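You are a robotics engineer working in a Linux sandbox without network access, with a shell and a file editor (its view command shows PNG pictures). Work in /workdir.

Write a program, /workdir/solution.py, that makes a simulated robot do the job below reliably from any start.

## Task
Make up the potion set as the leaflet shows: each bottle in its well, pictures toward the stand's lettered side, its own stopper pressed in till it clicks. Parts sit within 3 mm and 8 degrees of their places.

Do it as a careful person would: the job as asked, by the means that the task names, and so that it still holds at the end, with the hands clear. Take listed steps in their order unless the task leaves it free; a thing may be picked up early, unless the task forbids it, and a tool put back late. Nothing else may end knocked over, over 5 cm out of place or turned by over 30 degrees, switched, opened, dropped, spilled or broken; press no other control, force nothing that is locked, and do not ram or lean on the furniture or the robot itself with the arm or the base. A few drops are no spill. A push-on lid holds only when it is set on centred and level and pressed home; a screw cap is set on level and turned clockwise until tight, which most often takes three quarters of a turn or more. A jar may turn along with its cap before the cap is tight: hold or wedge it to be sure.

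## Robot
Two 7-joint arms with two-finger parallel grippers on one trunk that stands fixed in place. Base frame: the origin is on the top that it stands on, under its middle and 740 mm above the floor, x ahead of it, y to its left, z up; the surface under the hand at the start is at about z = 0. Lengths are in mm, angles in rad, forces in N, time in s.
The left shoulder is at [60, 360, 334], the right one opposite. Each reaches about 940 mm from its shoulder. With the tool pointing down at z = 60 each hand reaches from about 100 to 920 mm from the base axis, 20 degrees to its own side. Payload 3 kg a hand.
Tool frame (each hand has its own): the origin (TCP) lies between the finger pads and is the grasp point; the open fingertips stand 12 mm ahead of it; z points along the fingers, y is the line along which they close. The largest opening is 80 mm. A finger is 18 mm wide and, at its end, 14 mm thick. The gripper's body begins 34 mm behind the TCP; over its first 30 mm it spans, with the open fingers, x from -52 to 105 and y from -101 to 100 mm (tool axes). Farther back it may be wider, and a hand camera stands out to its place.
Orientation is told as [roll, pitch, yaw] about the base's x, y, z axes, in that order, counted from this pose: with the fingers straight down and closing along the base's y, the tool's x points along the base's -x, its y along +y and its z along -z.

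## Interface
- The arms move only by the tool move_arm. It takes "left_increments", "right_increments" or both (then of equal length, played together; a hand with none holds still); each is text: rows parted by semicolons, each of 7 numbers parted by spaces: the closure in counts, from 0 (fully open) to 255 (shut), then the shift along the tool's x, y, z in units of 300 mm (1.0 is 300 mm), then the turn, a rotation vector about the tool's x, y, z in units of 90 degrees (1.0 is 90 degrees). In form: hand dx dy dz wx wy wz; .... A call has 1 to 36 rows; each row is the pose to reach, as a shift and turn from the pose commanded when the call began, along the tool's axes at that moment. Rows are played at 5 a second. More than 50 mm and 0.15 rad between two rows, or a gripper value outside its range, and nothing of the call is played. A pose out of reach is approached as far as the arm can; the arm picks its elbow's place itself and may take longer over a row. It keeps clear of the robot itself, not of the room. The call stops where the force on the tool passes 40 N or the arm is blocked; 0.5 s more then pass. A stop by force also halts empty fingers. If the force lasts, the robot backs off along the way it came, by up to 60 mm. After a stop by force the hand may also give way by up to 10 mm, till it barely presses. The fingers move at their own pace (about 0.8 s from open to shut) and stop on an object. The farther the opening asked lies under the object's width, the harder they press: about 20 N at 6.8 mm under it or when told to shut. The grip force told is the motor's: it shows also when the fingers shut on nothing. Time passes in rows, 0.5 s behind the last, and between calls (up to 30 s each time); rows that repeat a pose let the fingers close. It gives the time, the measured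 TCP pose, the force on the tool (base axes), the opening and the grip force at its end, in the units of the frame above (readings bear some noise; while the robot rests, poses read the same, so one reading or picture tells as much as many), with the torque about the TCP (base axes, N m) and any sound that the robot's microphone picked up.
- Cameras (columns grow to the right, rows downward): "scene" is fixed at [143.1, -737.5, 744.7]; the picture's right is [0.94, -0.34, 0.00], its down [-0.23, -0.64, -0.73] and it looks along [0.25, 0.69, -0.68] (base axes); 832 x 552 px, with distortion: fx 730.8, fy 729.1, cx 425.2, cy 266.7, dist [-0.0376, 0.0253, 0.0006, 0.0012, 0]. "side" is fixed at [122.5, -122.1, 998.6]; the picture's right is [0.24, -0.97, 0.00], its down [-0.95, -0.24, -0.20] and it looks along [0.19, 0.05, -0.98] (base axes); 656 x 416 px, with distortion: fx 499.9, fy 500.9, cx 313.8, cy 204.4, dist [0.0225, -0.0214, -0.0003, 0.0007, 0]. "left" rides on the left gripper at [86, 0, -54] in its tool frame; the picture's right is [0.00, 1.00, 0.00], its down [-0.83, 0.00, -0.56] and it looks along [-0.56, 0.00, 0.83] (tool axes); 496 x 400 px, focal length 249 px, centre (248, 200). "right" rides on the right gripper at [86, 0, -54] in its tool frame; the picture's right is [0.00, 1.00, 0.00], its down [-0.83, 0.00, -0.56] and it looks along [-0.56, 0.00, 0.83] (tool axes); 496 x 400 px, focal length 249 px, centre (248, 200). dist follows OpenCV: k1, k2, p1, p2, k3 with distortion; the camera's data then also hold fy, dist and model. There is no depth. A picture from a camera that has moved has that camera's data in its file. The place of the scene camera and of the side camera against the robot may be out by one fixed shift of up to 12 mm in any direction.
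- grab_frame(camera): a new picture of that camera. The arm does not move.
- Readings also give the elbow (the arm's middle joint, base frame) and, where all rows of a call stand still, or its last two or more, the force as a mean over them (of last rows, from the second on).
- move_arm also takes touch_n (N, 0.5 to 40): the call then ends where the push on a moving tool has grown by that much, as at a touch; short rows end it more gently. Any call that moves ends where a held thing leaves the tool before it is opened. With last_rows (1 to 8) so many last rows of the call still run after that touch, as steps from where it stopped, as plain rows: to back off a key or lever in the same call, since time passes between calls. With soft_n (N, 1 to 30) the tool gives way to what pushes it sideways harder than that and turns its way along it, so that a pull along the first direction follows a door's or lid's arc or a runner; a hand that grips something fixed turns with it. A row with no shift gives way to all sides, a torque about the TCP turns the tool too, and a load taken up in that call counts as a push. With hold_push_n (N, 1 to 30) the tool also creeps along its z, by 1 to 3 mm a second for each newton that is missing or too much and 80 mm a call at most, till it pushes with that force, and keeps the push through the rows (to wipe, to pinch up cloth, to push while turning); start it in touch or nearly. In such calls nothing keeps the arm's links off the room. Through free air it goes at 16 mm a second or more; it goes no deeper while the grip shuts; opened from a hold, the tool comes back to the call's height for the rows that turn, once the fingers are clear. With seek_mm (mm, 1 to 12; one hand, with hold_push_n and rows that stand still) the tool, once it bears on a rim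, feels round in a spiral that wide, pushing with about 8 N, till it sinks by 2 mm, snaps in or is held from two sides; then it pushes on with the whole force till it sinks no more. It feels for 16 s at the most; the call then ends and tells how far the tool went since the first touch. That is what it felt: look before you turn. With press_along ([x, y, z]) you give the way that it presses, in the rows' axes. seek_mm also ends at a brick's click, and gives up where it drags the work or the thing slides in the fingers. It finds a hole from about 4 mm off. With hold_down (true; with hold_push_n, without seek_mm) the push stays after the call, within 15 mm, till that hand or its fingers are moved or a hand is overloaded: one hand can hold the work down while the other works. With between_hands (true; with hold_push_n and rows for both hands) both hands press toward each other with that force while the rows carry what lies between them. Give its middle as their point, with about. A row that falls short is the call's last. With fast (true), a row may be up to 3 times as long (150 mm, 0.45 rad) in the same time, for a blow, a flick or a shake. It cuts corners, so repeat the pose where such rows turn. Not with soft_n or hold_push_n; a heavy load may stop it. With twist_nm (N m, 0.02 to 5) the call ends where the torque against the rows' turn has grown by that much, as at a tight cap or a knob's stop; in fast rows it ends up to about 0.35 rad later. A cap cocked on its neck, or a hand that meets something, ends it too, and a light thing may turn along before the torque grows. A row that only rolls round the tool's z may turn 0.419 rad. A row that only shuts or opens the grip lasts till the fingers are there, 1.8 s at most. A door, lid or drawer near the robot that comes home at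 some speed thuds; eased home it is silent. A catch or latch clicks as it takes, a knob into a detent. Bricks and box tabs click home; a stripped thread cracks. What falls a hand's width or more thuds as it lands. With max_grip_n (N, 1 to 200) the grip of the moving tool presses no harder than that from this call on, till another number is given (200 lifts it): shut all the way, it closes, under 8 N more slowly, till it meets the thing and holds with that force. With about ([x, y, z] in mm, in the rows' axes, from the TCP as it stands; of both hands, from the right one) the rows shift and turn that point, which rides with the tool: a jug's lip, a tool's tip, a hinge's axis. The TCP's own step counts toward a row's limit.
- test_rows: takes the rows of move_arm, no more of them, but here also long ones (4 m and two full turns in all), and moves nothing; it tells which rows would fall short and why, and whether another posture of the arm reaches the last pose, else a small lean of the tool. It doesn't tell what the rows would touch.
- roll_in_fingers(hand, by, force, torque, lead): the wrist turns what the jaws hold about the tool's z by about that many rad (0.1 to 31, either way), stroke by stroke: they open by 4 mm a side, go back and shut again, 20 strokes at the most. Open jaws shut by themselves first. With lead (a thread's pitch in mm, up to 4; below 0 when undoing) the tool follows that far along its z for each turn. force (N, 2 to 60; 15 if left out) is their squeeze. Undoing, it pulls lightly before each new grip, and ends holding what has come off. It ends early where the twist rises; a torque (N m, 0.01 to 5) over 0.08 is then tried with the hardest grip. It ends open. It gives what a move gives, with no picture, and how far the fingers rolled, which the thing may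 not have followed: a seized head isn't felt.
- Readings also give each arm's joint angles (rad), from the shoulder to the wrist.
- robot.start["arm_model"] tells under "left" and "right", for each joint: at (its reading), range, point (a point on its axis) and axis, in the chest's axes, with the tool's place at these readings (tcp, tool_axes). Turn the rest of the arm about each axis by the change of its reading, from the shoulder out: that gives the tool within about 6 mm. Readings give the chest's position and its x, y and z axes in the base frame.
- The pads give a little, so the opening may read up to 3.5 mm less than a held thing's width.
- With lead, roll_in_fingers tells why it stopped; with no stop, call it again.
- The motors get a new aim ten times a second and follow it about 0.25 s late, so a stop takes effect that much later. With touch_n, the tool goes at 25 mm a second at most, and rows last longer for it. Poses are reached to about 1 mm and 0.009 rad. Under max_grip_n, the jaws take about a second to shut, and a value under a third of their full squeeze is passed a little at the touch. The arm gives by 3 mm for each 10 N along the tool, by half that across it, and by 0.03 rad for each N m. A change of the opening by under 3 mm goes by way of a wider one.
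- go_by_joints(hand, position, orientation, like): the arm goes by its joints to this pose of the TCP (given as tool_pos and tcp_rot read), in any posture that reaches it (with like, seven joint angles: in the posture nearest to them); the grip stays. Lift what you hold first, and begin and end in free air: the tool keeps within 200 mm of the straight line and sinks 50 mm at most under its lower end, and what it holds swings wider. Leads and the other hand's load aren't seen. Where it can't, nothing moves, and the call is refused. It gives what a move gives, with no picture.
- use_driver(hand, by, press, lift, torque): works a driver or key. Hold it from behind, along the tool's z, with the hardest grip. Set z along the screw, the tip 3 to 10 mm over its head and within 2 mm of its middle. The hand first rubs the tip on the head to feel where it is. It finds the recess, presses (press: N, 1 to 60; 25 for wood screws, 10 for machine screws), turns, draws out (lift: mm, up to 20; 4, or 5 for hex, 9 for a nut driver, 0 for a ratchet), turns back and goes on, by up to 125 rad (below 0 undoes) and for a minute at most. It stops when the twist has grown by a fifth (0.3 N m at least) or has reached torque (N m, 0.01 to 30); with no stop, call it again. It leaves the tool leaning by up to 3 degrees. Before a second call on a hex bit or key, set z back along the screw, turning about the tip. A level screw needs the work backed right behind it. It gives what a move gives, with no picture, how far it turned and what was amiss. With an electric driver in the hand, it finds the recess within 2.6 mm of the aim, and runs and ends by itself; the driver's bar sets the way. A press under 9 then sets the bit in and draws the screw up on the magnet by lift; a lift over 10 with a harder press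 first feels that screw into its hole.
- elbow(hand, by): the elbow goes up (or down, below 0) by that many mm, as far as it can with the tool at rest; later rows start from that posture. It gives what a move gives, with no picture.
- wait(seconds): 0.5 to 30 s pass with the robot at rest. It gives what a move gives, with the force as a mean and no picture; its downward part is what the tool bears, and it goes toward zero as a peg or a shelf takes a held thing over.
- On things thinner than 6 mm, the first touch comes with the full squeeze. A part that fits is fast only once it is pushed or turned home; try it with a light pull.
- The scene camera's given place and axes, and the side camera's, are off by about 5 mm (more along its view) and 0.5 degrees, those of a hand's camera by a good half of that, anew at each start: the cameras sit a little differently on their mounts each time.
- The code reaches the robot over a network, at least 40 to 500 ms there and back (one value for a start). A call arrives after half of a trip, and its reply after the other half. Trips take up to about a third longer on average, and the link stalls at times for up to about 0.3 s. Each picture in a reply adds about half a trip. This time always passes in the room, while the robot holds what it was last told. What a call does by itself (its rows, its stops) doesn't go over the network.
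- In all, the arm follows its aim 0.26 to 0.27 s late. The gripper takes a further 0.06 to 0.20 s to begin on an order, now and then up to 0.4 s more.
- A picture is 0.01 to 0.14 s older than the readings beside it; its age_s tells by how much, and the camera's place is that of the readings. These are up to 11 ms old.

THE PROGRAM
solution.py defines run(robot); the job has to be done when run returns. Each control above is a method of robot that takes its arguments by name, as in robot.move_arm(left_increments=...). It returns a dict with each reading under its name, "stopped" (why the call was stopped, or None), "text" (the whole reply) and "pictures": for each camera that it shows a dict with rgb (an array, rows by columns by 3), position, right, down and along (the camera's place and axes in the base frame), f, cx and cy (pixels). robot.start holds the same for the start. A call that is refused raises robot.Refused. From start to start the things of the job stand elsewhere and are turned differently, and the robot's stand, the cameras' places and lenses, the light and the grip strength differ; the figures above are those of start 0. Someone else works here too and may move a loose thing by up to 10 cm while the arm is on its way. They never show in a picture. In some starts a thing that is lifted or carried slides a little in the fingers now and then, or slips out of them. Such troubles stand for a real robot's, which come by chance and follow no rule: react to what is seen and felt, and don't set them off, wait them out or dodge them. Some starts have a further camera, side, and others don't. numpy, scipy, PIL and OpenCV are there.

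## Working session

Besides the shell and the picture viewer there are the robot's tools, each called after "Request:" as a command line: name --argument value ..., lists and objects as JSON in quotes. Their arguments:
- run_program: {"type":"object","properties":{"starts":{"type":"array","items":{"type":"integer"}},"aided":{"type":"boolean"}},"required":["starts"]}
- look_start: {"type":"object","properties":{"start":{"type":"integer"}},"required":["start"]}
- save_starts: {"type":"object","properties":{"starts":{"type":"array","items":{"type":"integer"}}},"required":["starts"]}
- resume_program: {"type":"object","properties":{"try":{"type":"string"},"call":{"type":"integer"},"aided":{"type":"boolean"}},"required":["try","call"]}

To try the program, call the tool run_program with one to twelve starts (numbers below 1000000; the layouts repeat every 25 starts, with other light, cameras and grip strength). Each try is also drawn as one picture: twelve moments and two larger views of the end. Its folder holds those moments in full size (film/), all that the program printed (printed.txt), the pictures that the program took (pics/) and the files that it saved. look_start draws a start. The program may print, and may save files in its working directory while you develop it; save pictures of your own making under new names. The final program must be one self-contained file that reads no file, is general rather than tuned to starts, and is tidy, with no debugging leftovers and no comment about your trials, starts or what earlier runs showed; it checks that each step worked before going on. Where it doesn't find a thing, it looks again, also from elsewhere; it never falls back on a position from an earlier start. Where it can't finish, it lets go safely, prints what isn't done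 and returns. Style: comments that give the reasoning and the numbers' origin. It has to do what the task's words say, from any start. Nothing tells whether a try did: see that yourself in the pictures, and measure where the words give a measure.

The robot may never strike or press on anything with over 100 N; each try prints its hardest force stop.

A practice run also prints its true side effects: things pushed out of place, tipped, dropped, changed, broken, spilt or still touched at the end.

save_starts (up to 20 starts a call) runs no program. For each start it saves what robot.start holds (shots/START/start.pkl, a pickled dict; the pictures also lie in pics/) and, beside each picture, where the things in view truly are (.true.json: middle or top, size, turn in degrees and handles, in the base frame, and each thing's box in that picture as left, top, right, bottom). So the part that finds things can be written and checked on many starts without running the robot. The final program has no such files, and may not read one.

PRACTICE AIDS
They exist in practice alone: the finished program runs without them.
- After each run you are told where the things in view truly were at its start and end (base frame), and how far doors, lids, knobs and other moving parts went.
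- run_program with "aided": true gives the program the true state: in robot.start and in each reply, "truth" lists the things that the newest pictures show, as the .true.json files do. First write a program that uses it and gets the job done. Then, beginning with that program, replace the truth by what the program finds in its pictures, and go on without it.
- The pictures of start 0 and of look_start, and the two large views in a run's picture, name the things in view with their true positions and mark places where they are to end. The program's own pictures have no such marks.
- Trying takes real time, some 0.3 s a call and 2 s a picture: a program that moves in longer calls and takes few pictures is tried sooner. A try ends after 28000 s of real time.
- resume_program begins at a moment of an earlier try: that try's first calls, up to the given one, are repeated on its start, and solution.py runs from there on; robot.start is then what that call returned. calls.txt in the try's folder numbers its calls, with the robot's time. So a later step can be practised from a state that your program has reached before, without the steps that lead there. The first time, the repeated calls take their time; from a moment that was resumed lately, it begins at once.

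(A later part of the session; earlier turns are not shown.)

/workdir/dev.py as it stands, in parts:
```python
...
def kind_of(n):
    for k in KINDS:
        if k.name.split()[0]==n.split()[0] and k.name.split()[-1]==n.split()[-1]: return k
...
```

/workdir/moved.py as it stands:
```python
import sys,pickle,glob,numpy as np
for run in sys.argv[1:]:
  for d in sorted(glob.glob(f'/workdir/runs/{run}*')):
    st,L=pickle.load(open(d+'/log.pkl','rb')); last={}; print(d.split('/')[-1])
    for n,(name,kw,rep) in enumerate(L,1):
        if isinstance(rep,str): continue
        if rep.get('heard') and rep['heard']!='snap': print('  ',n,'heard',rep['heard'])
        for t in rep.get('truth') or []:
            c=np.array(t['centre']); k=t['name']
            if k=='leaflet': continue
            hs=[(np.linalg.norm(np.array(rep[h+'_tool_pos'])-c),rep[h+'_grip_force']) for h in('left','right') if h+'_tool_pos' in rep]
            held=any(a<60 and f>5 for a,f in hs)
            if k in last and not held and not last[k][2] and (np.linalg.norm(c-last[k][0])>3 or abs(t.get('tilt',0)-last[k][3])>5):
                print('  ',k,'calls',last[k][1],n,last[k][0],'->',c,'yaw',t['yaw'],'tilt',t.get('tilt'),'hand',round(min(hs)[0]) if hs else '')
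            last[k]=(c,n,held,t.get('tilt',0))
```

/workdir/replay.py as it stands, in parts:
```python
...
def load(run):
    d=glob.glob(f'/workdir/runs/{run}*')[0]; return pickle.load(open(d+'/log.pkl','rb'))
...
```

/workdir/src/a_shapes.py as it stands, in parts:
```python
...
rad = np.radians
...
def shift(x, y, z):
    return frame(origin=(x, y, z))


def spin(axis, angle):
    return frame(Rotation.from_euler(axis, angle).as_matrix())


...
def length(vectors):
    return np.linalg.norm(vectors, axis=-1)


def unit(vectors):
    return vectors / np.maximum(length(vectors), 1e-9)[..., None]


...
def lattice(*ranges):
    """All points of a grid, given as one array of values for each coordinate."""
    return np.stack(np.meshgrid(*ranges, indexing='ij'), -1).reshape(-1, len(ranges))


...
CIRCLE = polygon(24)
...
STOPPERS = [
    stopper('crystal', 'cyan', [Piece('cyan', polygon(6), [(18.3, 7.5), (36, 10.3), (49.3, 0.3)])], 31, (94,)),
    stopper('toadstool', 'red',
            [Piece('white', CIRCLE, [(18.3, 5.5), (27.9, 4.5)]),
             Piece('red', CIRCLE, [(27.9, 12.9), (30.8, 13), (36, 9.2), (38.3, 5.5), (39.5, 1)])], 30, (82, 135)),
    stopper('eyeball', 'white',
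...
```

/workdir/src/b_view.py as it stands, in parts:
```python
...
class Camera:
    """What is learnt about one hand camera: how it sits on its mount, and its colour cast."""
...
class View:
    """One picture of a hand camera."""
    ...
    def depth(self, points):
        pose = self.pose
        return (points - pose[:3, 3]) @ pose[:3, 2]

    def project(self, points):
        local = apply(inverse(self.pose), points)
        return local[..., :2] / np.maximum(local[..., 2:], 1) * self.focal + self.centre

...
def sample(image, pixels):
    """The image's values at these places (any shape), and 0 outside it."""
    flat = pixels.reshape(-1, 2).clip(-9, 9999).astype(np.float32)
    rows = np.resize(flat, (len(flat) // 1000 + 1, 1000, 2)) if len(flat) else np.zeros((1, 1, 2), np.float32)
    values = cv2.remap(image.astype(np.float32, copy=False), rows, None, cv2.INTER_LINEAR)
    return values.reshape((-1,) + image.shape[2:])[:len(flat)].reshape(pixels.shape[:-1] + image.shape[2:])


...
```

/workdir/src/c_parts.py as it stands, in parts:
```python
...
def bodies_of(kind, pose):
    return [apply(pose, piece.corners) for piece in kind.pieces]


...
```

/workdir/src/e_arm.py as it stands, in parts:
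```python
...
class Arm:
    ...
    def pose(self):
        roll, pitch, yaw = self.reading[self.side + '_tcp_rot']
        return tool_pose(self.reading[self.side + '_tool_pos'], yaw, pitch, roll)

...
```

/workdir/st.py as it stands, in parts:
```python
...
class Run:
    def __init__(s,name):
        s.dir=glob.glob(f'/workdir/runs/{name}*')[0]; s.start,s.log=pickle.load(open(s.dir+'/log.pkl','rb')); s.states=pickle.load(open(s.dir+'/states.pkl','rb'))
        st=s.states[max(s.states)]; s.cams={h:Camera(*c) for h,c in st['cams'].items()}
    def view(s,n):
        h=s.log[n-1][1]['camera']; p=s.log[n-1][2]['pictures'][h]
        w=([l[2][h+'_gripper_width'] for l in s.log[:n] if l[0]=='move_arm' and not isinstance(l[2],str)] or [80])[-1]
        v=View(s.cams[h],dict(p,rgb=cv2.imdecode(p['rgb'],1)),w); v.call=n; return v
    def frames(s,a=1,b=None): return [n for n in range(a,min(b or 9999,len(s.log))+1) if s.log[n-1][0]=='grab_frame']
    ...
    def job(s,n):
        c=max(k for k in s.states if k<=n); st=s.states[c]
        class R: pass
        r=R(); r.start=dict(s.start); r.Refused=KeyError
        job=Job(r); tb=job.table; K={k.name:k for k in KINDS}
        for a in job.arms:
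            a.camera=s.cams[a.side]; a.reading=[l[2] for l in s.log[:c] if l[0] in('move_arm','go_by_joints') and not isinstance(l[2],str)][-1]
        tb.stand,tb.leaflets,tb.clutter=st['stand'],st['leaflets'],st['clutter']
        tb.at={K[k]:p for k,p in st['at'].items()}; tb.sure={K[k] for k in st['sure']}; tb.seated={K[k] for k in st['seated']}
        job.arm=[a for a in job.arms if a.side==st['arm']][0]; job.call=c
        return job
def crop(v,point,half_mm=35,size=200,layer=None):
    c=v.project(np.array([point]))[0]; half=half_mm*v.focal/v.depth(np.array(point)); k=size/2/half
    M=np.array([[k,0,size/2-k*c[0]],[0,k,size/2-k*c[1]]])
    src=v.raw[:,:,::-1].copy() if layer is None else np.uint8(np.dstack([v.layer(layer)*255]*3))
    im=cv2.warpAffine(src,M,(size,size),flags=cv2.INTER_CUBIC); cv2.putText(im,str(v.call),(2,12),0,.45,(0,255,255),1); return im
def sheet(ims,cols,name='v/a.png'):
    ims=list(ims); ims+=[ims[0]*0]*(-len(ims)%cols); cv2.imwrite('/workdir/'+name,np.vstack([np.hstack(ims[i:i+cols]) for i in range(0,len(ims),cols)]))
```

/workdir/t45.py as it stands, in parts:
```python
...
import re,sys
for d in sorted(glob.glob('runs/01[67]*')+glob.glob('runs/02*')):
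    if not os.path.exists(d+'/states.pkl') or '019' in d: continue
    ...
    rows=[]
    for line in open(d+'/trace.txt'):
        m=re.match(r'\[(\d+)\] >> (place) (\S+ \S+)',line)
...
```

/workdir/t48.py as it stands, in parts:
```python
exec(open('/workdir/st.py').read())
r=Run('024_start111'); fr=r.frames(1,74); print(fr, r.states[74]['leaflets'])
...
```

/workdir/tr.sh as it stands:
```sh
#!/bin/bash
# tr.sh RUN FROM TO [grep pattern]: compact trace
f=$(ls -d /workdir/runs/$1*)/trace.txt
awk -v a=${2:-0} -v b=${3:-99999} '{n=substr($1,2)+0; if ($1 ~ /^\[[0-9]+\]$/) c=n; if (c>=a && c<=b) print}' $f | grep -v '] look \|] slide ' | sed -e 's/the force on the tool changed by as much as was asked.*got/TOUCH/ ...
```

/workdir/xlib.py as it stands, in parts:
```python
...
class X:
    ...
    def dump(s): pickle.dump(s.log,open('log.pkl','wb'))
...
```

View /workdir/v/a.png

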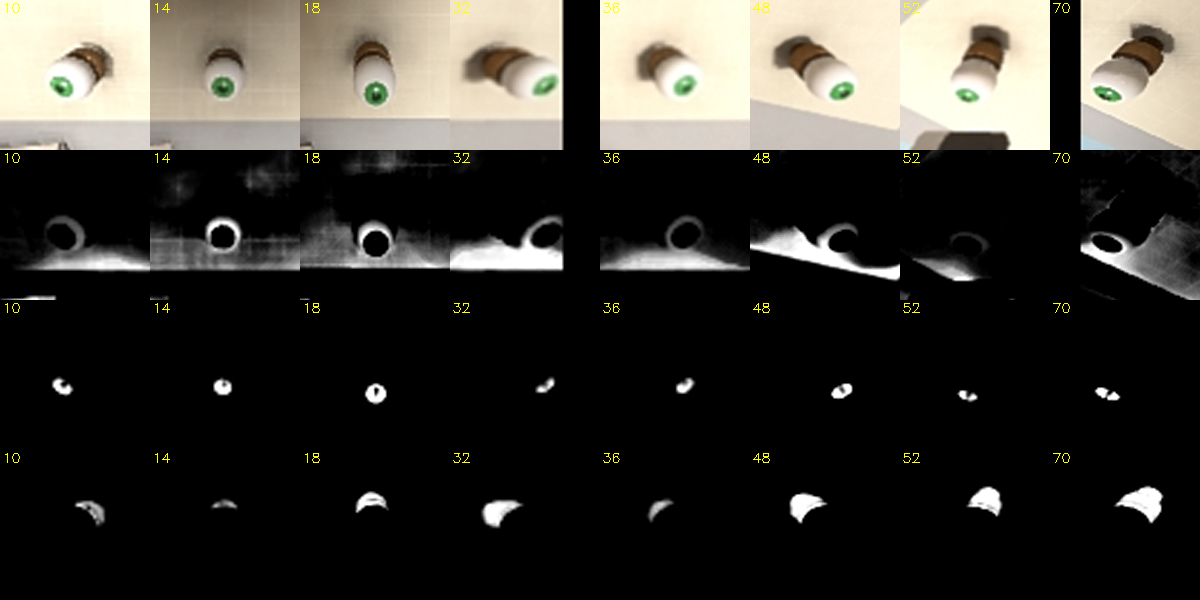

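```bash
cd /workdir && ls runs | tr '\n' ' '; cat > t49.py <<'E'
exec(open('/workdir/st.py').read())
import re
EYE=STOPPERS[2]; S=[]
def known_of(T):
    B=[]
    for name,t in T.items():
        k=kind_of(name)
        if k and k is not EYE:
            if t.get('tilt',0)<10: B+=bodies_of(k,shift(*t['centre'])@spin('z',rad(t['yaw']))@shift(0,0,-k.height/2))
            else: B.append(np.array(t['centre'])+np.c_[CIRCLE*k.height*.5,np.zeros(24)].repeat(2,0)+np.tile([[0,0,-10],[0,0,14]],(24,1)))
    return B
def pack(v,w): return (dict(rgb=cv2.imencode('.png',v.raw)[1],f=v.focal,cx=v.centre[0]+.5,cy=v.centre[1]+.5,right=v.given[:3,0],down=v.given[:3,1],along=v.given[:3,2],position=v.given[:3,3]),(v.camera.mount,v.camera.grey),v.clear)
for d in sorted(glob.glob('runs/01[67]*')+glob.glob('runs/02*')):
    if not os.path.exists(d+'/states.pkl') or '019' in d: continue
    r=Run(d[5:])
    if not r.states: continue
    begin=None; cnt=0
    for line in open(d+'/trace.txt'):
        m=re.match(r'\[(\d+)\] >> (survey|find )',line)
        if m: begin,mode=int(m[1]),m[2].strip()
        m=re.match(r'\[(\d+)\] search_part eyeball stopper (\[.*?\])?',line)
        if m and begin is not None:
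            n=int(m[1]); fr=r.frames(begin+1,n); fr=fr if mode=='survey' else fr[-4:]
            T={}
            for l in r.log[:n]:
                for t in (l[2].get('truth') or [] if not isinstance(l[2],str) else []): T[t['name']]=t
            t=T.get('eyeball stopper')
            if not t or not fr: continue
            if mode=='survey' and t.get('tilt',0)<10:
                cnt+=1
                if cnt>2: continue
            V=[r.view(k) for k in fr]
            near=None
            if mode=='find':
                if not m[2]: continue
                near=np.array(m[2][1:-1].split(),float)
                if length(near[:2]-t['centre'][:2])>60 and len(S)%3: continue
                if length(near[:2]-t['centre'][:2])<60: near=np.array(t['centre'])
            S.append(dict(run=d[5:],n=n,mode=mode,views=[pack(v,0) for v in V],truth=t,known=known_of(T),near=near,leaflets=r.states[max(r.states)]['leaflets']))
pickle.dump(S,open('v/eye.pkl','wb'))
from collections import Counter
print(len(S),Counter((s['mode'],s['truth'].get('tilt',0)>10,s['near'] is not None and length(s['near'][:2]-s['truth']['centre'][:2])>60) for s in S))
E
python3 t49.py; ls -la v/eye.pkl v/cal_* | awk '{print $5,$9}' | tr '\n' ' '
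```

```text
003_start18 004_start0 005_start0 006_start0 007_start25 008_start1 008_start13 008_start15 008_start16 008_start18 008_start2 008_start21 008_start7 009_start0 010_start0 011_start25 011_start3 011_start9 012_start12 012_start9 013_start0 014_start0 015_start1 015_start2 015_start3 016_start1 016_start2 016_start3 017_start16 017_start18 017_start21 017_start23 017_start9 018_start23 019_start23 020_start16 020_start18 020_start23 021_start23 022_start18 022_start23 023_start10 023_start4 023_start5 023_start6 023_start7 023_start8 024_start111 024_start112 024_start113 024_start114 024_start115 024_start117 86 Counter({('survey', False, False): 34, ('find', True, np.False_): 24, ('survey', True, False): 18, ('find', False, np.False_): 5, ('find', True, np.True_): 5})
455 v/cal_005_start0.pkl 455 v/cal_006_start0.pkl 455 v/cal_007_start25.pkl 455 v/cal_008_start1.pkl 455 v/cal_008_start13.pkl 455 v/cal_008_start15.pkl 455 v/cal_008_start16.pkl 455 v/cal_008_start18.pkl 455 v/cal_008_start2.pkl 455 v/cal_008_start21.pkl 455 v/cal_008_start7.pkl 306320678 v/eye.pkl 
```

```bash
cd /workdir && cat > t50.py <<'E'
exec(open('/workdir/st.py').read())
S=pickle.load(open('v/eye.pkl','rb')); EYE=STOPPERS[2]
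def views_of(s):
    V=[]
    for p,cam,clear in s['views']:
        v=View(Camera(*cam,True),dict(p,rgb=cv2.imdecode(p['rgb'],1)),80); v.clear=clear; v.call=s['n']; V.append(v)
    return V
if __name__=='__main__':
    ims=[]; seen=set()
    for s in S:
        if s['truth'].get('tilt',0)>10 and (s['run'][4:],s['mode'],tuple(np.round(np.array(s['truth']['centre'])/20))) not in seen:
            seen.add((s['run'][4:],s['mode'],tuple(np.round(np.array(s['truth']['centre'])/20))))
            P=np.array(s['truth']['centre']); V=[v for v in views_of(s) if sample(v.clear,v.project(P[None]))[0]>.5 and v.depth(P)>30]
            print(s['run'],s['n'],s['mode'],P,len(V)); V=sorted(V,key=lambda v:v.depth(P))[:4]
            row=[crop(v,P,36,120) for v in V]; row+=[np.zeros((120,120,3),np.uint8)]*(4-len(row)); ims+=row
    sheet(ims,12)
E
python3 t50.py
```

```text
017_start16 67 survey [210. -74.  10.] 8
017_start16 263 find [210. -74.  10.] 2
020_start16 118 find [ 434. -178.   10.] 2
024_start117 277 survey [ -17. -154.   10.] 0
024_start117 485 find [ -17. -154.   10.] 1
024_start117 1238 find [213.  32.  11.] 2
024_start117 1288 survey [213.  32.  11.] 3
```

View /workdir/v/a.png

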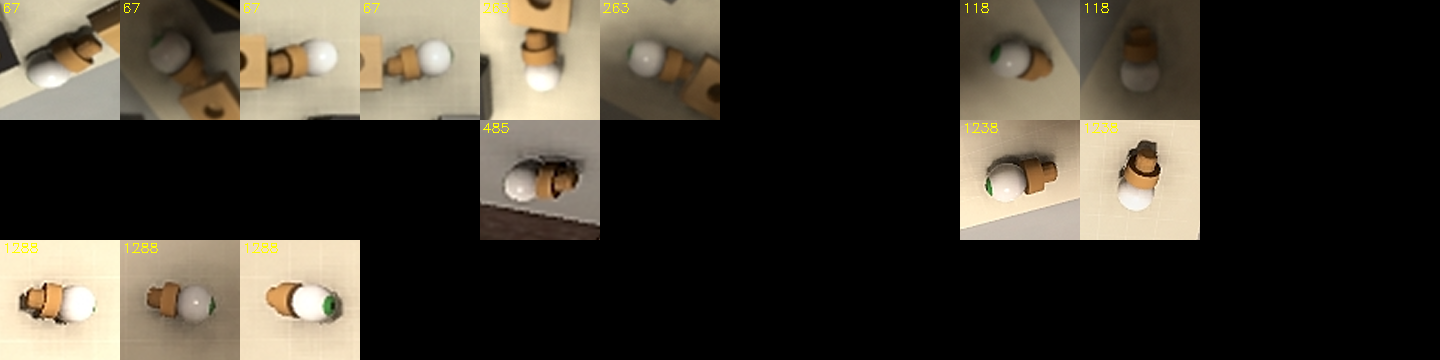

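```bash
cd /workdir && cat > t51.py <<'E'
exec(open('/workdir/st.py').read())
import sys
def ortho(V,step=3):
    xs,ys=np.arange(800,-300,-step),np.arange(700,-800,-step); P=lattice(xs,ys,[0]); best=np.full(len(P),1e9); im=np.zeros((len(P),3)); cnt=np.zeros(len(P))
    for v in V:
        px=v.project(P); ok=(sample(v.clear,px)>.5)&(v.depth(P)>30); d=length(P-v.pose[:3,3])/np.abs(unit(P-v.pose[:3,3])[:,2])**2
        cnt+=ok; u=ok&(d<best); best[u]=d[u]; im[u]=sample(v.raw,px[u])
    im=np.uint8(im.reshape(len(xs),len(ys),3)[:,:,::-1]).copy()
    for x in range(-200,800,200): cv2.line(im,(0,int((800-x)/step)),(12,int((800-x)/step)),(0,255,255)); cv2.putText(im,str(x),(14,int((800-x)/step)+4),0,.35,(0,255,255))
    for y in range(-600,700,200): cv2.line(im,(int((700-y)/step),0),(int((700-y)/step),12),(0,255,255)); cv2.putText(im,str(y),(int((700-y)/step)-10,24),0,.35,(0,255,255))
    return im,cnt.reshape(len(xs),len(ys))
if __name__=='__main__':
    ims=[]
    for name,a,b in (('024_start117',239,277),('024_start117',1,1431),('024_start111',1,1171),('024_start115',1,471),('024_start113',1,384),('023_start4',1,300),('023_start6',1,300),('023_start7',1,300),('022_start23',1,300)):
        r=Run(name); fr=r.frames(a,b); fr=fr[::1+len(fr)//60]; ims.append(ortho([r.view(n) for n in fr])[0])
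    sheet(ims,3)
E
python3 t51.py
```

```text
(no output)
```

View /workdir/v/a.png

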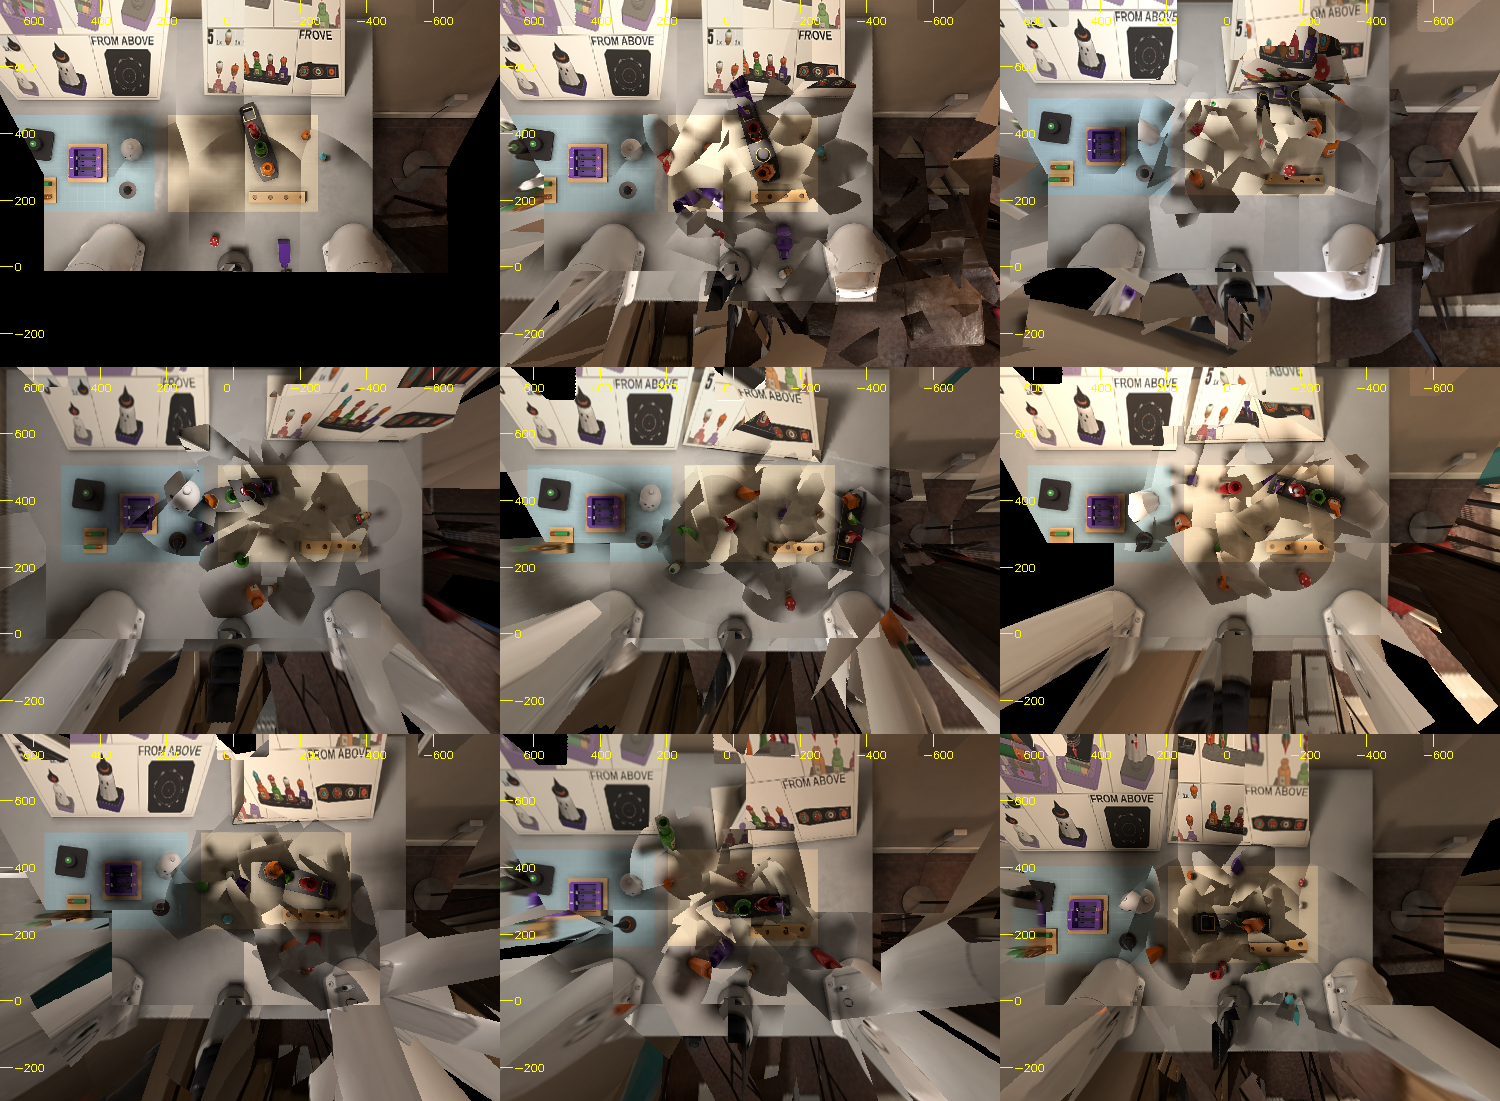

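```bash
cd /workdir && grep -h 'stopped in row' runs/024_start117/trace.txt | grep -v 'as was asked' | sed -e 's/  */ /g' | cut -c1-330; W=260 ./tr.sh 024_start117 1196 1246 'move|joints|SETB|>>|test' | cut -c1-220;  W=200 ./tr.sh 024_start117 1288 1431 'bring|approach|SETB|search_p' | cut -c1-140
```

```text
[188] move left 2 {'hold_push_n': 10, 'seek_mm': 3, 'press_along': [0.518418090504517, -0.001710253441391557, 0.8551255805265194]} t 329.4 [342.2, -83.2, 47.3] [-0.005, -0.543, -2.798] F [-0.5, 0.8, 1.5] w 31.6 34.7 elb 485 j3 0.955 ['the left tool went since the first touch: [-4.0, 0.3, -16.0]', 'stopped in row 2 (left hand): i
[238] move left 36 {} t 404.0 [114.0, -149.6, 160.1] [0.002, 0.176, -2.988] F [-0.5, -0.1, -0.2] w 0.0 25.5 elb 610 j3 1.107 ['stopped in row 7 (left hand): the held thing left the tool; the commanded pose is now the measured one']
[668] move right 29 {} t 1285.2 [34.1, -611.4, 138.6] [0.163, 0.707, 0.183] F [0.4, -0.3, 5.7] w 33.2 0.1 elb 648 j3 -0.785 ['stops so far: 1, the hardest at 45 N', 'stopped in row 27 (right hand): the force on the tool passed its limit at 45 N (the readings are from after the stop); the commanded pose is now the measured one']
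[668] SETBACK the right arm stopped: stopped in row 27 (right hand): the force on the tool passed its limit at 45 N (the readings are from after the stop); the commanded pose is now the measured one
[817] move right 29 {} t 1553.8 [161.2, -767.6, 160.8] [-0.005, 0.677, -1.442] F [0.5, 0.3, 0.0] w 33.7 0.0 elb 599 j3 -0.834 ['the right forearm leant on something, up to 78 N', 'hardest press of base, trunk or arm so far: 61 N', 'stops so far: 2, the hardest at 45 N', 'stopped in row 23 (right hand): the force on the tool pass
[817] SETBACK the right arm stopped: stopped in row 23 (right hand): the force on the tool passed its limit at 40 N (the readings are from after the stop); the commanded pose is now the measured one
[1096] move right 32 {} t 2032.5 [211.7, -846.0, 156.6] [0.054, 0.922, -0.63] F [-2.5, -0.2, 0.0] w 32.5 0.1 elb 518 j3 -0.688 ['the right wrist leant on something, up to 89 N', 'hardest press of base, trunk or arm so far: 61 N', 'stops so far: 3, the hardest at 45 N', 'stopped in row 27 (right hand): the arm was blocked; the co
[1096] SETBACK the right arm stopped: stopped in row 27 (right hand): the arm was blocked; the commanded pose is now the measured one
[1245] move left 12 {} t 2305.4 [261.8, 62.7, 114.9] [-0.003, -0.365, -1.401] F [0.7, 0.3, -0.1] w 49.9 0.0 elb 645 j3 -1.744 ['hardest press of base, trunk or arm so far: 61 N', 'stops so far: 4, the hardest at 45 N', "stopped in row 1 (left hand): the arm was blocked (arm near the robot's body); the commanded pose is now the m
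[1245] SETBACK the left arm stopped: stopped in row 1 (left hand): the arm was blocked (arm near the robot's body); the commanded pose is now the measured one
[1196] move right 9 T t 2212.3 [-14.4, -148.2, 33.8] [0.007, 0.352, 1.054] F [-0.1, 0.3, -0.1] w 49.9 0.1 ['hardest press of base, trunk or arm so far: 61 N', 'stops so far: 3, the hardest at 45 N']
[1198] move right 5 T t 2214.7 [-14.4, -147.9, 18.1] [-0.002, 0.348, 1.044] F [0.9, 0.7, 0.3] w 49.9 0.0 ['hardest press of base, trunk or arm so far: 61 N', 'stops so far: 3, the hardest at 45 N']
[1200] move right 2 {} t 2217.0 [-14.4, -147.9, 18.2] [-0.002, 0.348, 1.044] F [-0.2, 0.8, 0.2] w 20.2 35.2 ['hardest press of base, trunk or arm so far: 61 N', 'stops so far: 3, the hardest at 45 N']
[1201] move right 6 {} t 2219.0 [-14.1, -148.4, 53.5] [-0.002, 0.348, 1.044] F [0.0, -1.0, 0.0] w 20.2 34.8 ['hardest press of base, trunk or arm so far: 61 N', 'stops so far: 3, the hardest at 45 N']
[1202] in_hand belief [ 13.61 -16.48 13.53] yaw 176.9 tilt 101.8 TRUE-belief mid(base) [-2.75 -9.88 -0.05] {'yaw': 171.0, 'tilt': 86} moved 0.0
[1202] >> place eyeball stopper 
[1205] move right 36 {} t 2229.5 [217.8, 49.7, 33.6] [0.012, 0.342, 1.094] F [0.4, 0.3, 0.3] w 20.1 35.6 ['hardest press of base, trunk or arm so far: 61 N', 'stops so far: 3, the hardest at 45 N']
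[1207] move right 1 {} t 2230.7 [218.1, 48.5, 32.7] [0.012, 0.344, 1.094] F [0.8, -0.2, 0.5] w 20.1 35.4 ['hardest press of base, trunk or arm so far: 61 N', 'stops so far: 3, the hardest at 45 N']
[1207] >> set_down eyeball stopper 
[1208] in_hand belief [ 13.61 -16.48 13.53] yaw 176.9 tilt 101.8 TRUE-belief mid(base) [-2.27 -9.88 0.1 ] {'yaw': 175.0, 'tilt': 85} moved 0.0
[1209] move right 2 T t 2232.6 [216.6, 47.4, 24.1] [0.012, 0.344, 1.103] F [0.0, -0.5, 0.3] w 20.1 34.6 ['hardest press of base, trunk or arm so far: 61 N', 'stops so far: 3, the hardest at 45 N']
[1210] move right 7 T t 2234.6 [218.0, 47.8, 18.4] [0.012, 0.342, 1.103] F [0.4, 0.6, 0.8] w 20.1 35.1 ['hardest press of base, trunk or arm so far: 61 N', 'stops so far: 3, the hardest at 45 N', "stopped in row 6 (right
[1211] move right 2 {} t 2236.2 [218.0, 47.8, 18.4] [0.012, 0.342, 1.103] F [-0.1, -0.8, 0.6] w 49.8 0.0 ['hardest press of base, trunk or arm so far: 61 N', 'stops so far: 3, the hardest at 45 N']
[1212] move right 6 {} t 2238.2 [218.3, 47.6, 72.2] [0.012, 0.341, 1.102] F [-0.1, 0.4, 0.4] w 49.8 0.0 ['hardest press of base, trunk or arm so far: 61 N', 'stops so far: 3, the hardest at 45 N']
[1212] >> find eyeball stopper
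[1215] move right 9 {} t 2241.8 [183.2, 59.0, 173.7] [0.0, 0.122, 1.222] F [0.4, 0.1, 0.6] w 49.8 0.0 ['hardest press of base, trunk or arm so far: 61 N', 'stops so far: 3, the hardest at 45 N']
[1219] move right 14 {} t 2246.8 [302.2, 83.6, 152.5] [-0.003, -0.37, 2.705] F [-0.6, -0.9, 0.4] w 49.8 0.0 ['hardest press of base, trunk or arm so far: 61 N', 'stops so far: 3, the hardest at 45 N']
[1223] move right 14 {} t 2254.3 [226.2, -64.2, 118.1] [-0.005, 0.125, 1.662] F [-0.6, 0.2, -1.0] w 49.8 0.1 ['hardest press of base, trunk or arm so far: 61 N', 'stops so far: 3, the hardest at 45 N']
[1227] move right 13 {} t 2261.4 [359.9, -110.3, 238.6] [0.0, 0.003, 0.696] F [-0.7, 0.7, 0.5] w 49.8 0.0 ['hardest press of base, trunk or arm so far: 61 N', 'stops so far: 3, the hardest at 45 N']
[1228] joints [ 0.64 -0.34 0.05 2.69 0.02 0.79 -0.02] [0.632, -0.342, 0.065, 2.697, 0.035, 0.78, -0.028] t 2263.4 None
[1229] joints [-0.29 -0.88 0.02 2.19 0.02 1.83 -1.07] [-0.271, -0.88, 0.012, 2.192, 0.01, 1.827, -1.061] t 2265.9 None
[1230] joints [ 0.56 -0.34 0.14 2.69 0.07 0.79 -0.05] [0.552, -0.344, 0.148, 2.695, 0.072, 0.787, -0.058] t 2268.3 None
[1233] move left 26 {} t 2275.3 [199.7, -252.0, 110.9] [-0.003, -0.367, 2.794] F [-0.1, 0.3, 0.8] w 49.9 0.1 ['hardest press of base, trunk or arm so far: 61 N', 'stops so far: 3, the hardest at 45 N']
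[1237] move left 31 {} t 2287.1 [155.0, -134.0, 113.3] [-0.004, -0.365, -0.434] F [-0.1, -0.1, -0.1] w 49.9 0.1 ['hardest press of base, trunk or arm so far: 61 N', 'stops so far: 3, the hardest at 45 N']
[1241] move left 16 {} t 2297.5 [261.9, 62.7, 114.9] [-0.003, -0.365, -1.401] F [0.4, 0.7, 0.1] w 49.9 0.0 ['hardest press of base, trunk or arm so far: 61 N', 'stops so far: 3, the hardest at 45 N']
[1245] move left 12 {} t 2305.4 [261.8, 62.7, 114.9] [-0.003, -0.365, -1.401] F [0.7, 0.3, -0.1] w 49.9 0.0 ['hardest press of base, trunk or arm so far: 61 N', 'stops so far: 4, the hardest at 45 N', "stopped in row 1 (
[1245] SETBACK the left arm stopped: stopped in row 1 (left hand): the arm was blocked (arm near the robot's body); the commanded pose is now the measured one
[1245] >> back_off
[1246] move left 2 {} t 2306.6 [261.1, 62.5, 131.0] [-0.002, -0.365, -1.401] F [0.4, 0.6, 0.3] w 49.9 0.1 ['hardest press of base, trunk or arm so far: 61 N', 'stops so far: 4, the hardest at 45 N']
[1246] >> survey
[1288] search_part eyeball stopper [210.38 12.43 9.4 ] yaw 81.0 tilt 87.3 score 0.41
[1288] == bring eyeball stopper {'aside': False}
[1296] search_part eyeball stopper [ 209.14 -113.95 10.52] yaw -112.4 tilt 87.9 score 0.40
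[1296] search_propped eyeball stopper [210.51 12.29 8.65] yaw 82.8 tilt 85.6 score 0.37
[1300] search_part eyeball stopper [ 219.7 -119.12 10.52] yaw -149.8 tilt 88.4 score 0.30
[1300] search_propped eyeball stopper [ 211.46 -135.4 114.48] yaw 60.1 tilt 105.5 score 0.33
[1304] search_part eyeball stopper [ 225.09 -117.8 12.24] yaw -150.0 tilt 89.5 score 0.16
[1304] search_propped eyeball stopper [ 186.56 -133.3 120.38] yaw -17.9 tilt 138.1 score 0.12
[1312] search_part eyeball stopper [ 213.07 -194.46 8.3 ] yaw -87.7 tilt 86.5 score 0.16
[1312] search_propped eyeball stopper [276.59 4.3 80.04] yaw -36.8 tilt 76.4 score 0.17
[1322] search_part eyeball stopper [ 217.11 -124.45 10.26] yaw 162.3 tilt 87.9 score 0.11
[1322] search_propped eyeball stopper None score 0.00
[1322] SETBACK the eyeball stopper is not to be seen
[1363] search_part eyeball stopper [210.54 12.5 9.79] yaw 82.1 tilt 87.5 score 0.44
[1363] == bring eyeball stopper {'aside': False}
[1371] search_part eyeball stopper [ 215.38 -106.33 10.38] yaw -129.3 tilt 87.9 score 0.36
[1371] search_propped eyeball stopper [210.48 12.31 8.79] yaw 82.6 tilt 85.4 score 0.36
[1375] search_part eyeball stopper [ 215.09 -105.15 11.07] yaw -126.4 tilt 88.6 score 0.27
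[1375] search_propped eyeball stopper [ 186.82 -207. 126.23] yaw 77.0 tilt 110.3 score 0.33
[1385] search_part eyeball stopper [ 218.33 -109.53 9.15] yaw -167.4 tilt 87.0 score 0.16
[1385] search_propped eyeball stopper [ 65.44 -128.05 114.78] yaw -125.5 tilt 114.6 score 0.12
[1391] search_part eyeball stopper [ 220.83 -197.77 9.03] yaw -91.8 tilt 87.0 score 0.11
[1391] search_propped eyeball stopper [ 74. -54.16 111.03] yaw -132.8 tilt 108.5 score 0.13
[1395] search_part eyeball stopper [208.66 12.17 10.17] yaw 77.1 tilt 88.1 score 0.32
[1395] search_propped eyeball stopper [209.62 12.24 10.75] yaw -120.5 tilt 91.0 score 0.33
[1404] approach eyeball stopper right cost 8.8 final True width 23 height 28.4 lean -60 goal [396.83 -67.29 65. ] yaw 109.8 tilt 0.0
```

```bash
cd /workdir && for r in 113 114 115; do python3 moved.py 024_start$r; W=170 ./tr.sh 024_start$r 0 9999 'approach|SETB|>> survey|inspect .* off' | cut -c1-140; done
```

```text
024_start113
   round potion bottle calls 133 134 [297. 126.  54.] -> [357. -80.  35.] yaw -23.0 tilt 0 hand 108
[6] >> survey
[81] approach six-sided bottle left cost 1.4 final True width 32 height 41 lean 10 goal [ 400.8 -362.82 4. ] yaw 168.0 tilt 0.0
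[108] inspect six-sided bottle [ 401.74 -362.45 4. ] yaw 169.0 tilt 0.0 off 1.1
[121] approach round bottle left cost 3.9 final True width 32 height 41 lean 20 goal [ 345.68 -350.84 4. ] yaw 167.9 tilt 0.0
[134] SETBACK the round bottle slipped from the fingers
[135] >> survey
[182] approach round bottle left cost 3.8 final True width 32 height 41 lean 0 goal [ 345.97 -351.05 4. ] yaw 168.0 tilt 0.0
[211] inspect round bottle [ 345.7 -351.7 4. ] yaw 170.2 tilt 0.0 off 0.0
[218] approach oval bottle left cost 2.1 final True width 25 height 41 lean 0 goal [ 291.2 -341.83 4. ] yaw 170.2 tilt 0.0
[245] inspect oval bottle [ 291.24 -340.35 4. ] yaw 164.1 tilt 0.0 off 3.7
[252] approach square bottle left cost 5.4 final True width 20 height 68 lean -10 goal [ 236.64 -328.78 4. ] yaw 167.9 tilt 0.0
[279] inspect square bottle [ 237.35 -329.17 4. ] yaw 167.5 tilt 0.0 off 0.4
[282] approach crystal stopper left cost 2.6 final True width 21 height 16 lean -10 goal [ 401.89 -364.12 65. ] yaw -11.0 tilt 0.0
[307] approach toadstool stopper left cost 1.9 final True width 26 height 30 lean -10 goal [ 345.14 -352.86 65. ] yaw 122.9 tilt 0.0
[332] approach eyeball stopper left cost 4.4 final True width 23 height 28.4 lean -30 goal [ 290.93 -340.62 65. ] yaw 149.2 tilt 0.0
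[357] approach pumpkin stopper left cost 2.7 final True width 25 height 26 lean -10 goal [ 237.35 -329.17 65. ] yaw -27.5 tilt 0.0
024_start114
   toadstool stopper calls 321 322 [250.  96.  20.] -> [250.  38.  14.] yaw 1.0 tilt 99 hand 96
   toadstool stopper calls 322 323 [250.  38.  14.] -> [250.  29.  12.] yaw -6.0 tilt 81 hand 
[6] >> survey
[77] approach six-sided bottle left cost 1.2 final True width 32 height 41 lean 0 goal [441.97 -93.1 4. ] yaw -116.7 tilt 0.0
[106] inspect six-sided bottle [440.38 -93.04 4. ] yaw -116.4 tilt 0.0 off 0.4
[123] approach round bottle left cost 3.6 final True width 32 height 41 lean 0 goal [ 416.44 -143.05 4. ] yaw -116.8 tilt 0.0
[152] inspect round bottle [ 415.03 -142.32 4. ] yaw -118.4 tilt 0.0 off 2.0
[155] approach oval bottle left cost 3.7 final True width 25 height 41 lean 30 goal [ 391.15 -193.33 4. ] yaw -116.4 tilt 0.0
[175] SETBACK the oval bottle met nothing where it should sit
[184] >> survey
[231] approach oval bottle right cost 3.9 final True width 25 height 41 lean 0 goal [ 390.83 -193.05 4. ] yaw -116.4 tilt 0.0
[258] inspect oval bottle [ 391.58 -192.27 4. ] yaw -116.3 tilt 0.0 off 0.3
[267] approach square bottle left cost 3.1 final True width 30 height 41 lean 20 goal [ 366.26 -242.85 4. ] yaw -116.5 tilt 0.0
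[294] inspect square bottle [ 365.2 -241.82 4. ] yaw -116.3 tilt 0.0 off 0.1
[297] approach crystal stopper left cost 2.4 final True width 21 height 16 lean 0 goal [439.72 -91.99 65. ] yaw 4.0 tilt 0.0
[322] approach toadstool stopper left cost 1.8 final True width 26 height 30 lean -20 goal [ 415.06 -141.28 65. ] yaw 1.6 tilt 0.0
[323] SETBACK the toadstool stopper is not where it was
[349] approach toadstool stopper right cost 7.1 final True width 26 height 30 lean -40 goal [ 415.06 -141.28 65. ] yaw 121.6 tilt 0.0
[374] approach eyeball stopper right cost 2.3 final True width 23 height 28.4 lean -20 goal [ 391.46 -191.8 65. ] yaw -56.2 tilt 0.0
[405] approach pumpkin stopper left cost 2.2 final True width 25 height 26 lean -20 goal [ 365.2 -241.82 65. ] yaw -41.3 tilt 0.0
024_start115
   potion stand calls 189 190 [416. -21.  10.] -> [429. -16.  10.] yaw -83.0 tilt 0 hand 109
   round potion bottle calls 189 190 [410.   6.  39.] -> [426.  12.  39.] yaw -83.0 tilt 0 hand 120
   six-sided potion bottle calls 189 190 [398.  61.  39.] -> [418.  68.  39.] yaw -83.0 tilt 0 hand 175
   oval potion bottle calls 189 190 [421. -48.  39.] -> [433. -43.  39.] yaw -82.0 tilt 0 hand 70
   toadstool stopper calls 368 369 [ 322. -324.   20.] -> [ 353. -391.   12.] yaw -165.0 tilt 81 hand 106
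[6] >> survey
[77] approach six-sided bottle left cost 5.5 final True width 20 height 68 lean -10 goal [397.07 60.4 4. ] yaw -77.1 tilt 0.0
[102] inspect six-sided bottle [398.22 61.17 4. ] yaw -78.1 tilt 0.0 off 0.9
[105] approach round bottle left cost 1.9 final True width 32 height 41 lean -20 goal [409.93 5.61 4. ] yaw -77.1 tilt 0.0
[134] inspect round bottle [410.06 6.69 4. ] yaw -78.3 tilt 0.0 off 1.0
[137] approach oval bottle left cost 2.3 final True width 25 height 41 lean 20 goal [421.97 -48.06 4. ] yaw -77.3 tilt 0.0
[164] inspect oval bottle [422.18 -48. 4. ] yaw -77.9 tilt 0.0 off 0.6
[167] approach square bottle left cost 6.9 final True width 20 height 68 lean 10 goal [ 434.63 -102.74 4. ] yaw -77.3 tilt 0.0
[194] SETBACK the square bottle is not down in its well
[206] approach square bottle left cost 5.7 final True width 20 height 68 lean 10 goal [ 434.84 -102.67 4. ] yaw -77.3 tilt 0.0
[212] SETBACK the fingers met something on the way to the square bottle
[234] approach square bottle right cost 2.2 final True width 30 height 41 lean -30 goal [ 434.84 -102.67 4. ] yaw -77.3 tilt 0.0
[248] SETBACK the stand is not where it was
[257] >> survey
[308] approach square bottle right cost 2.4 final True width 30 height 41 lean 20 goal [441.28 -99.12 4. ] yaw -82.5 tilt 0.0
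[335] inspect square bottle [440.59 -99.74 4. ] yaw -83.2 tilt 0.0 off 0.6
[344] approach crystal stopper left cost 2.8 final True width 21 height 16 lean -10 goal [419.45 68.11 65. ] yaw 6.4 tilt 0.0
[369] approach toadstool stopper left cost 1.5 final True width 26 height 30 lean -10 goal [426.19 11.76 65. ] yaw -8.6 tilt 0.0
[370] SETBACK the toadstool stopper is not where it was
[394] approach toadstool stopper left cost 6.2 final True width 26 height 30 lean -40 goal [426.19 11.76 65. ] yaw 156.4 tilt 0.0
[419] approach eyeball stopper left cost 1.2 final True width 23 height 28.4 lean -10 goal [432.78 -43.74 65. ] yaw 6.8 tilt 0.0
[444] approach pumpkin stopper left cost 1.6 final True width 25 height 26 lean -10 goal [440.59 -99.74 65. ] yaw 6.8 tilt 0.0
```

```bash
cd /workdir && W=230 ./tr.sh 024_start114 162 183 'SETB|in_hand|move|>>|fit_stand' | cut -c1-190; echo; W=330 ./tr.sh 024_start115 174 214 'SETB|in_hand|move|>>|fit_stand|fit_part' | cut -c1-210
```

```text
[163] move left 2 {} t 269.4 [244.3, 33.9, 47.5] [0.001, 0.517, 2.71] F [-0.2, 0.6, 0.2] w 24.0 43.9 
[164] move left 3 {} t 270.7 [244.6, 33.8, 68.0] [0.001, 0.517, 2.71] F [1.5, -0.7, 0.6] w 24.0 44.0 
[165] in_hand belief [-20.61 0. 39.4 ] yaw 180.0 tilt 150.0 TRUE-belief mid(base) [-0.36 -0.93 -0.67] {'yaw': 152.0, 'tilt': 0} moved 0.0
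[165] >> place oval bottle 
[168] move left 24 {} t 277.7 [389.7, -195.1, 76.6] [-0.002, 0.523, -2.038] F [-0.1, 0.0, -0.5] w 24.0 43.7 
[168] >> insert oval bottle 
[169] in_hand belief [-34.23 -0.34 55.62] yaw 179.7 tilt 146.9 TRUE-belief mid(base) [ 0.97 0.84 20.72] {'yaw': -120.0, 'tilt': 0} moved 21.2
[169] fit_stand 1 views [ 402.74 -167.54 0. ] yaw -116.3 tilt 0.0 agree 26 of 34
[170] move left 6 T t 280.2 [389.9, -195.1, 97.6] [0.01, 0.578, -2.024] F [-0.3, -1.0, -1.2] w 24.0 44.1 
[171] in_hand belief [-31.81 -0.63 56.88] yaw 179.4 tilt 149.2 TRUE-belief mid(base) [ 0.11 -1.65 20.33] {'yaw': -120.0, 'tilt': 4} moved 2.7
[171] fit_stand 1 views [ 402.45 -167.95 0. ] yaw -116.3 tilt 0.0 agree 5 of 45
[172] move left 2 T t 281.9 [390.2, -194.2, 93.3] [0.007, 0.536, -2.037] F [-0.8, -0.2, 0.7] w 24.0 43.5 
[173] in_hand belief [-43.57 -1.58 74.23] yaw 179.2 tilt 148.4 TRUE-belief mid(base) [ 1.17 -0.19 41.5 ] {'yaw': -120.0, 'tilt': 1} moved 21.0
[173] fit_stand 1 views [ 403. -167.46 0. ] yaw -116.3 tilt 0.0 agree 0 of 41
[174] move left 5 T t 284.2 [390.0, -193.6, 110.4] [0.025, 0.55, -2.028] F [0.5, -0.2, -1.1] w 24.0 44.0 
[175] move left 17 T t 288.3 [389.8, -193.8, 85.5] [0.025, 0.55, -2.028] F [-0.7, -0.1, 0.6] w 24.0 44.1 
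[175] SETBACK the oval bottle met nothing where it should sit
[175] >> back_off
[175] >> place oval bottle 
[178] move left 25 {} t 295.0 [242.2, 32.5, 101.2] [0.023, 0.55, 2.709] F [0.1, 0.2, -0.1] w 24.0 44.1 
[178] >> set_down oval bottle 
[179] in_hand belief [-43.57 -1.58 74.23] yaw 179.2 tilt 148.4 TRUE-belief mid(base) [-0.28 -0.55 41.91] {'yaw': 151.0, 'tilt': 2} moved 0.0
[180] move left 2 T t 296.6 [244.3, 33.1, 96.1] [0.022, 0.55, 2.702] F [-0.4, 0.3, -0.4] w 24.0 44.3 
[181] move left 11 T t 299.5 [244.3, 33.2, 79.9] [0.022, 0.55, 2.704] F [0.0, 0.1, 0.0] w 24.0 43.7 
[182] move left 2 {} t 300.9 [244.1, 33.1, 80.0] [0.022, 0.55, 2.702] F [0.3, -0.4, -0.2] w 35.4 0.0 
[183] move left 6 {} t 302.8 [243.6, 32.7, 136.5] [0.023, 0.548, 2.702] F [0.3, 0.7, -0.1] w 35.4 0.0 

[174] fit_part square bottle [321.89 102.75 -0. ] yaw 93.4 tilt 0.0 support 0.83
[175] move left 2 {} t 283.8 [321.9, 102.0, 70.8] [-0.002, 0.173, -2.302] F [0.0, 0.1, -0.6] w 19.2 28.1 
[176] move left 3 {} t 285.3 [321.9, 101.9, 90.7] [-0.002, 0.173, -2.302] F [-0.2, 0.7, -0.8] w 19.2 28.2 
[177] in_hand belief [-12.31 -0. 69.99] yaw -45.4 tilt 170.0 TRUE-belief mid(base) [-0.39 -0.22 0.03] {'yaw': 93.0, 'tilt': 0} moved 0.0
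[177] >> place square bottle 
[180] move left 36 {} t 294.9 [432.9, -100.8, 187.1] [-0.001, 0.173, 0.965] F [-0.5, 0.2, 0.4] w 19.2 28.0 
[182] move left 7 {} t 297.2 [434.4, -101.7, 104.1] [-0.002, 0.173, 1.009] F [-0.4, -0.6, -0.7] w 19.2 28.1 
[182] >> insert square bottle 
[183] in_hand belief [-12.31 -0. 69.99] yaw -45.4 tilt 170.0 TRUE-belief mid(base) [ 0.02 -0.91 -0.36] {'yaw': -78.0, 'tilt': 0} moved 0.0
[183] fit_stand 1 views [416.41 -20.58 0. ] yaw -77.3 tilt 0.0 agree 25 of 25
[184] move left 2 T t 298.9 [434.5, -103.8, 100.5] [0.0, 0.176, 1.004] F [-1.0, 0.0, -0.7] w 19.2 28.0 
[185] in_hand belief [-12.31 -0. 69.99] yaw -45.4 tilt 170.0 TRUE-belief mid(base) [-0.36 -0.85 -0.33] {'yaw': -78.0, 'tilt': 0} moved 0.0
[185] fit_stand 1 views [416.39 -20.72 0. ] yaw -77.3 tilt 0.0 agree 27 of 27
[186] move left 2 T t 300.6 [433.4, -103.9, 95.9] [0.0, 0.176, 1.004] F [0.4, 0.4, -1.0] w 19.2 28.0 
[187] in_hand belief [-8.78 -0.52 70.1 ] yaw -45.1 tilt 172.8 TRUE-belief mid(base) [ 0.65 0.92 -0.59] {'yaw': -78.0, 'tilt': 0} moved 3.6
[187] fit_stand 1 views [416.5 -20.69 0. ] yaw -77.3 tilt 0.0 agree 0 of 3
[188] move left 1 T t 302.2 [434.8, -102.9, 93.8] [0.007, 0.128, 1.004] F [-0.1, 0.9, -1.1] w 19.2 27.7 
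[189] move left 17 T t 303.7 [434.7, -102.5, 90.9] [0.005, 0.129, 1.005] F [0.5, -0.8, 0.6] w 19.2 28.0 ["stopped in row 4 (left hand): TOUCH"]
[190] move left 2 {'hold_push_n': 10, 'seek_mm': 3, 'press_along': [-0.12864251607417446, -0.004958434500070469, 0.9916786359428208]} t 320.5 [434.7, -102.3, 75.8] [0.023, 0.136, 1.028] F [-0.5, 0.5, 1.8] w 18.
[191] move left 5 T t 321.8 [434.7, -102.2, 75.8] [0.023, 0.136, 1.03] F [-0.1, -0.1, 0.5] w 18.8 28.3 ["stopped in row 3 (left hand): TOUCH"]
[192] move left 2 {} t 323.1 [434.7, -102.2, 75.8] [0.023, 0.136, 1.03] F [0.4, 0.1, -0.6] w 29.6 0.0 
[193] move left 6 {} t 325.0 [434.8, -102.1, 130.7] [0.023, 0.136, 1.027] F [1.0, -0.7, -0.4] w 29.6 0.0 
[193] >> inspect square bottle
[194] fit_part square bottle [ 435.23 -102.68 11.29] yaw -77.3 tilt 0.7 support 0.22
[194] SETBACK the square bottle is not down in its well
[194] >> back_off
[195] move left 1 {} t 326.4 [434.8, -102.1, 130.6] [0.023, 0.136, 1.03] F [0.3, 0.8, 0.8] w 29.6 0.1 
[195] >> find square bottle
[198] move left 8 {} t 329.8 [409.0, -79.2, 200.6] [-0.003, 0.122, 0.964] F [0.0, -0.1, -0.2] w 29.6 0.0 
[202] move left 18 {} t 335.3 [476.6, -14.7, 180.5] [0.002, -0.368, -1.14] F [0.1, 0.3, 0.5] w 29.6 0.0 
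[203] >> find_label square bottle 
[206] move left 13 {} t 348.1 [441.4, -98.3, 125.6] [-0.005, 0.169, -1.967] F [0.4, -0.3, -0.4] w 29.6 0.0 
[206] >> take square bottle 
[207] fit_part square bottle [ 439.83 -101.67 0. ] yaw -171.9 tilt 0.0 support 0.59
[208] move left 3 T t 349.8 [438.9, -103.9, 117.5] [0.0, 0.178, -1.957] F [0.5, -0.8, -0.4] w 29.6 0.0 
[209] fit_part square bottle [ 439.87 -101.55 0. ] yaw -172.6 tilt 0.0 support 0.61
[210] move left 8 T t 352.6 [439.3, -101.3, 86.2] [-0.002, 0.176, -1.965] F [-0.1, -0.5, -0.2] w 29.6 0.0 
[211] fit_part square bottle [ 439.5 -102.29 0. ] yaw -169.6 tilt 0.0 support 0.54
[212] move left 4 T t 354.9 [438.4, -102.7, 71.5] [0.002, 0.176, -1.92] F [-0.3, -0.2, 0.1] w 29.6 0.0 ["stopped in row 4 (left hand): TOUCH"]
[212] SETBACK the fingers met something on the way to the square bottle
[212] >> back_off
[213] move left 4 {} t 356.5 [438.6, -102.1, 130.3] [0.002, 0.174, -1.92] F [-0.1, -0.4, 0.1] w 29.6 0.2 
[213] >> find square bottle
```

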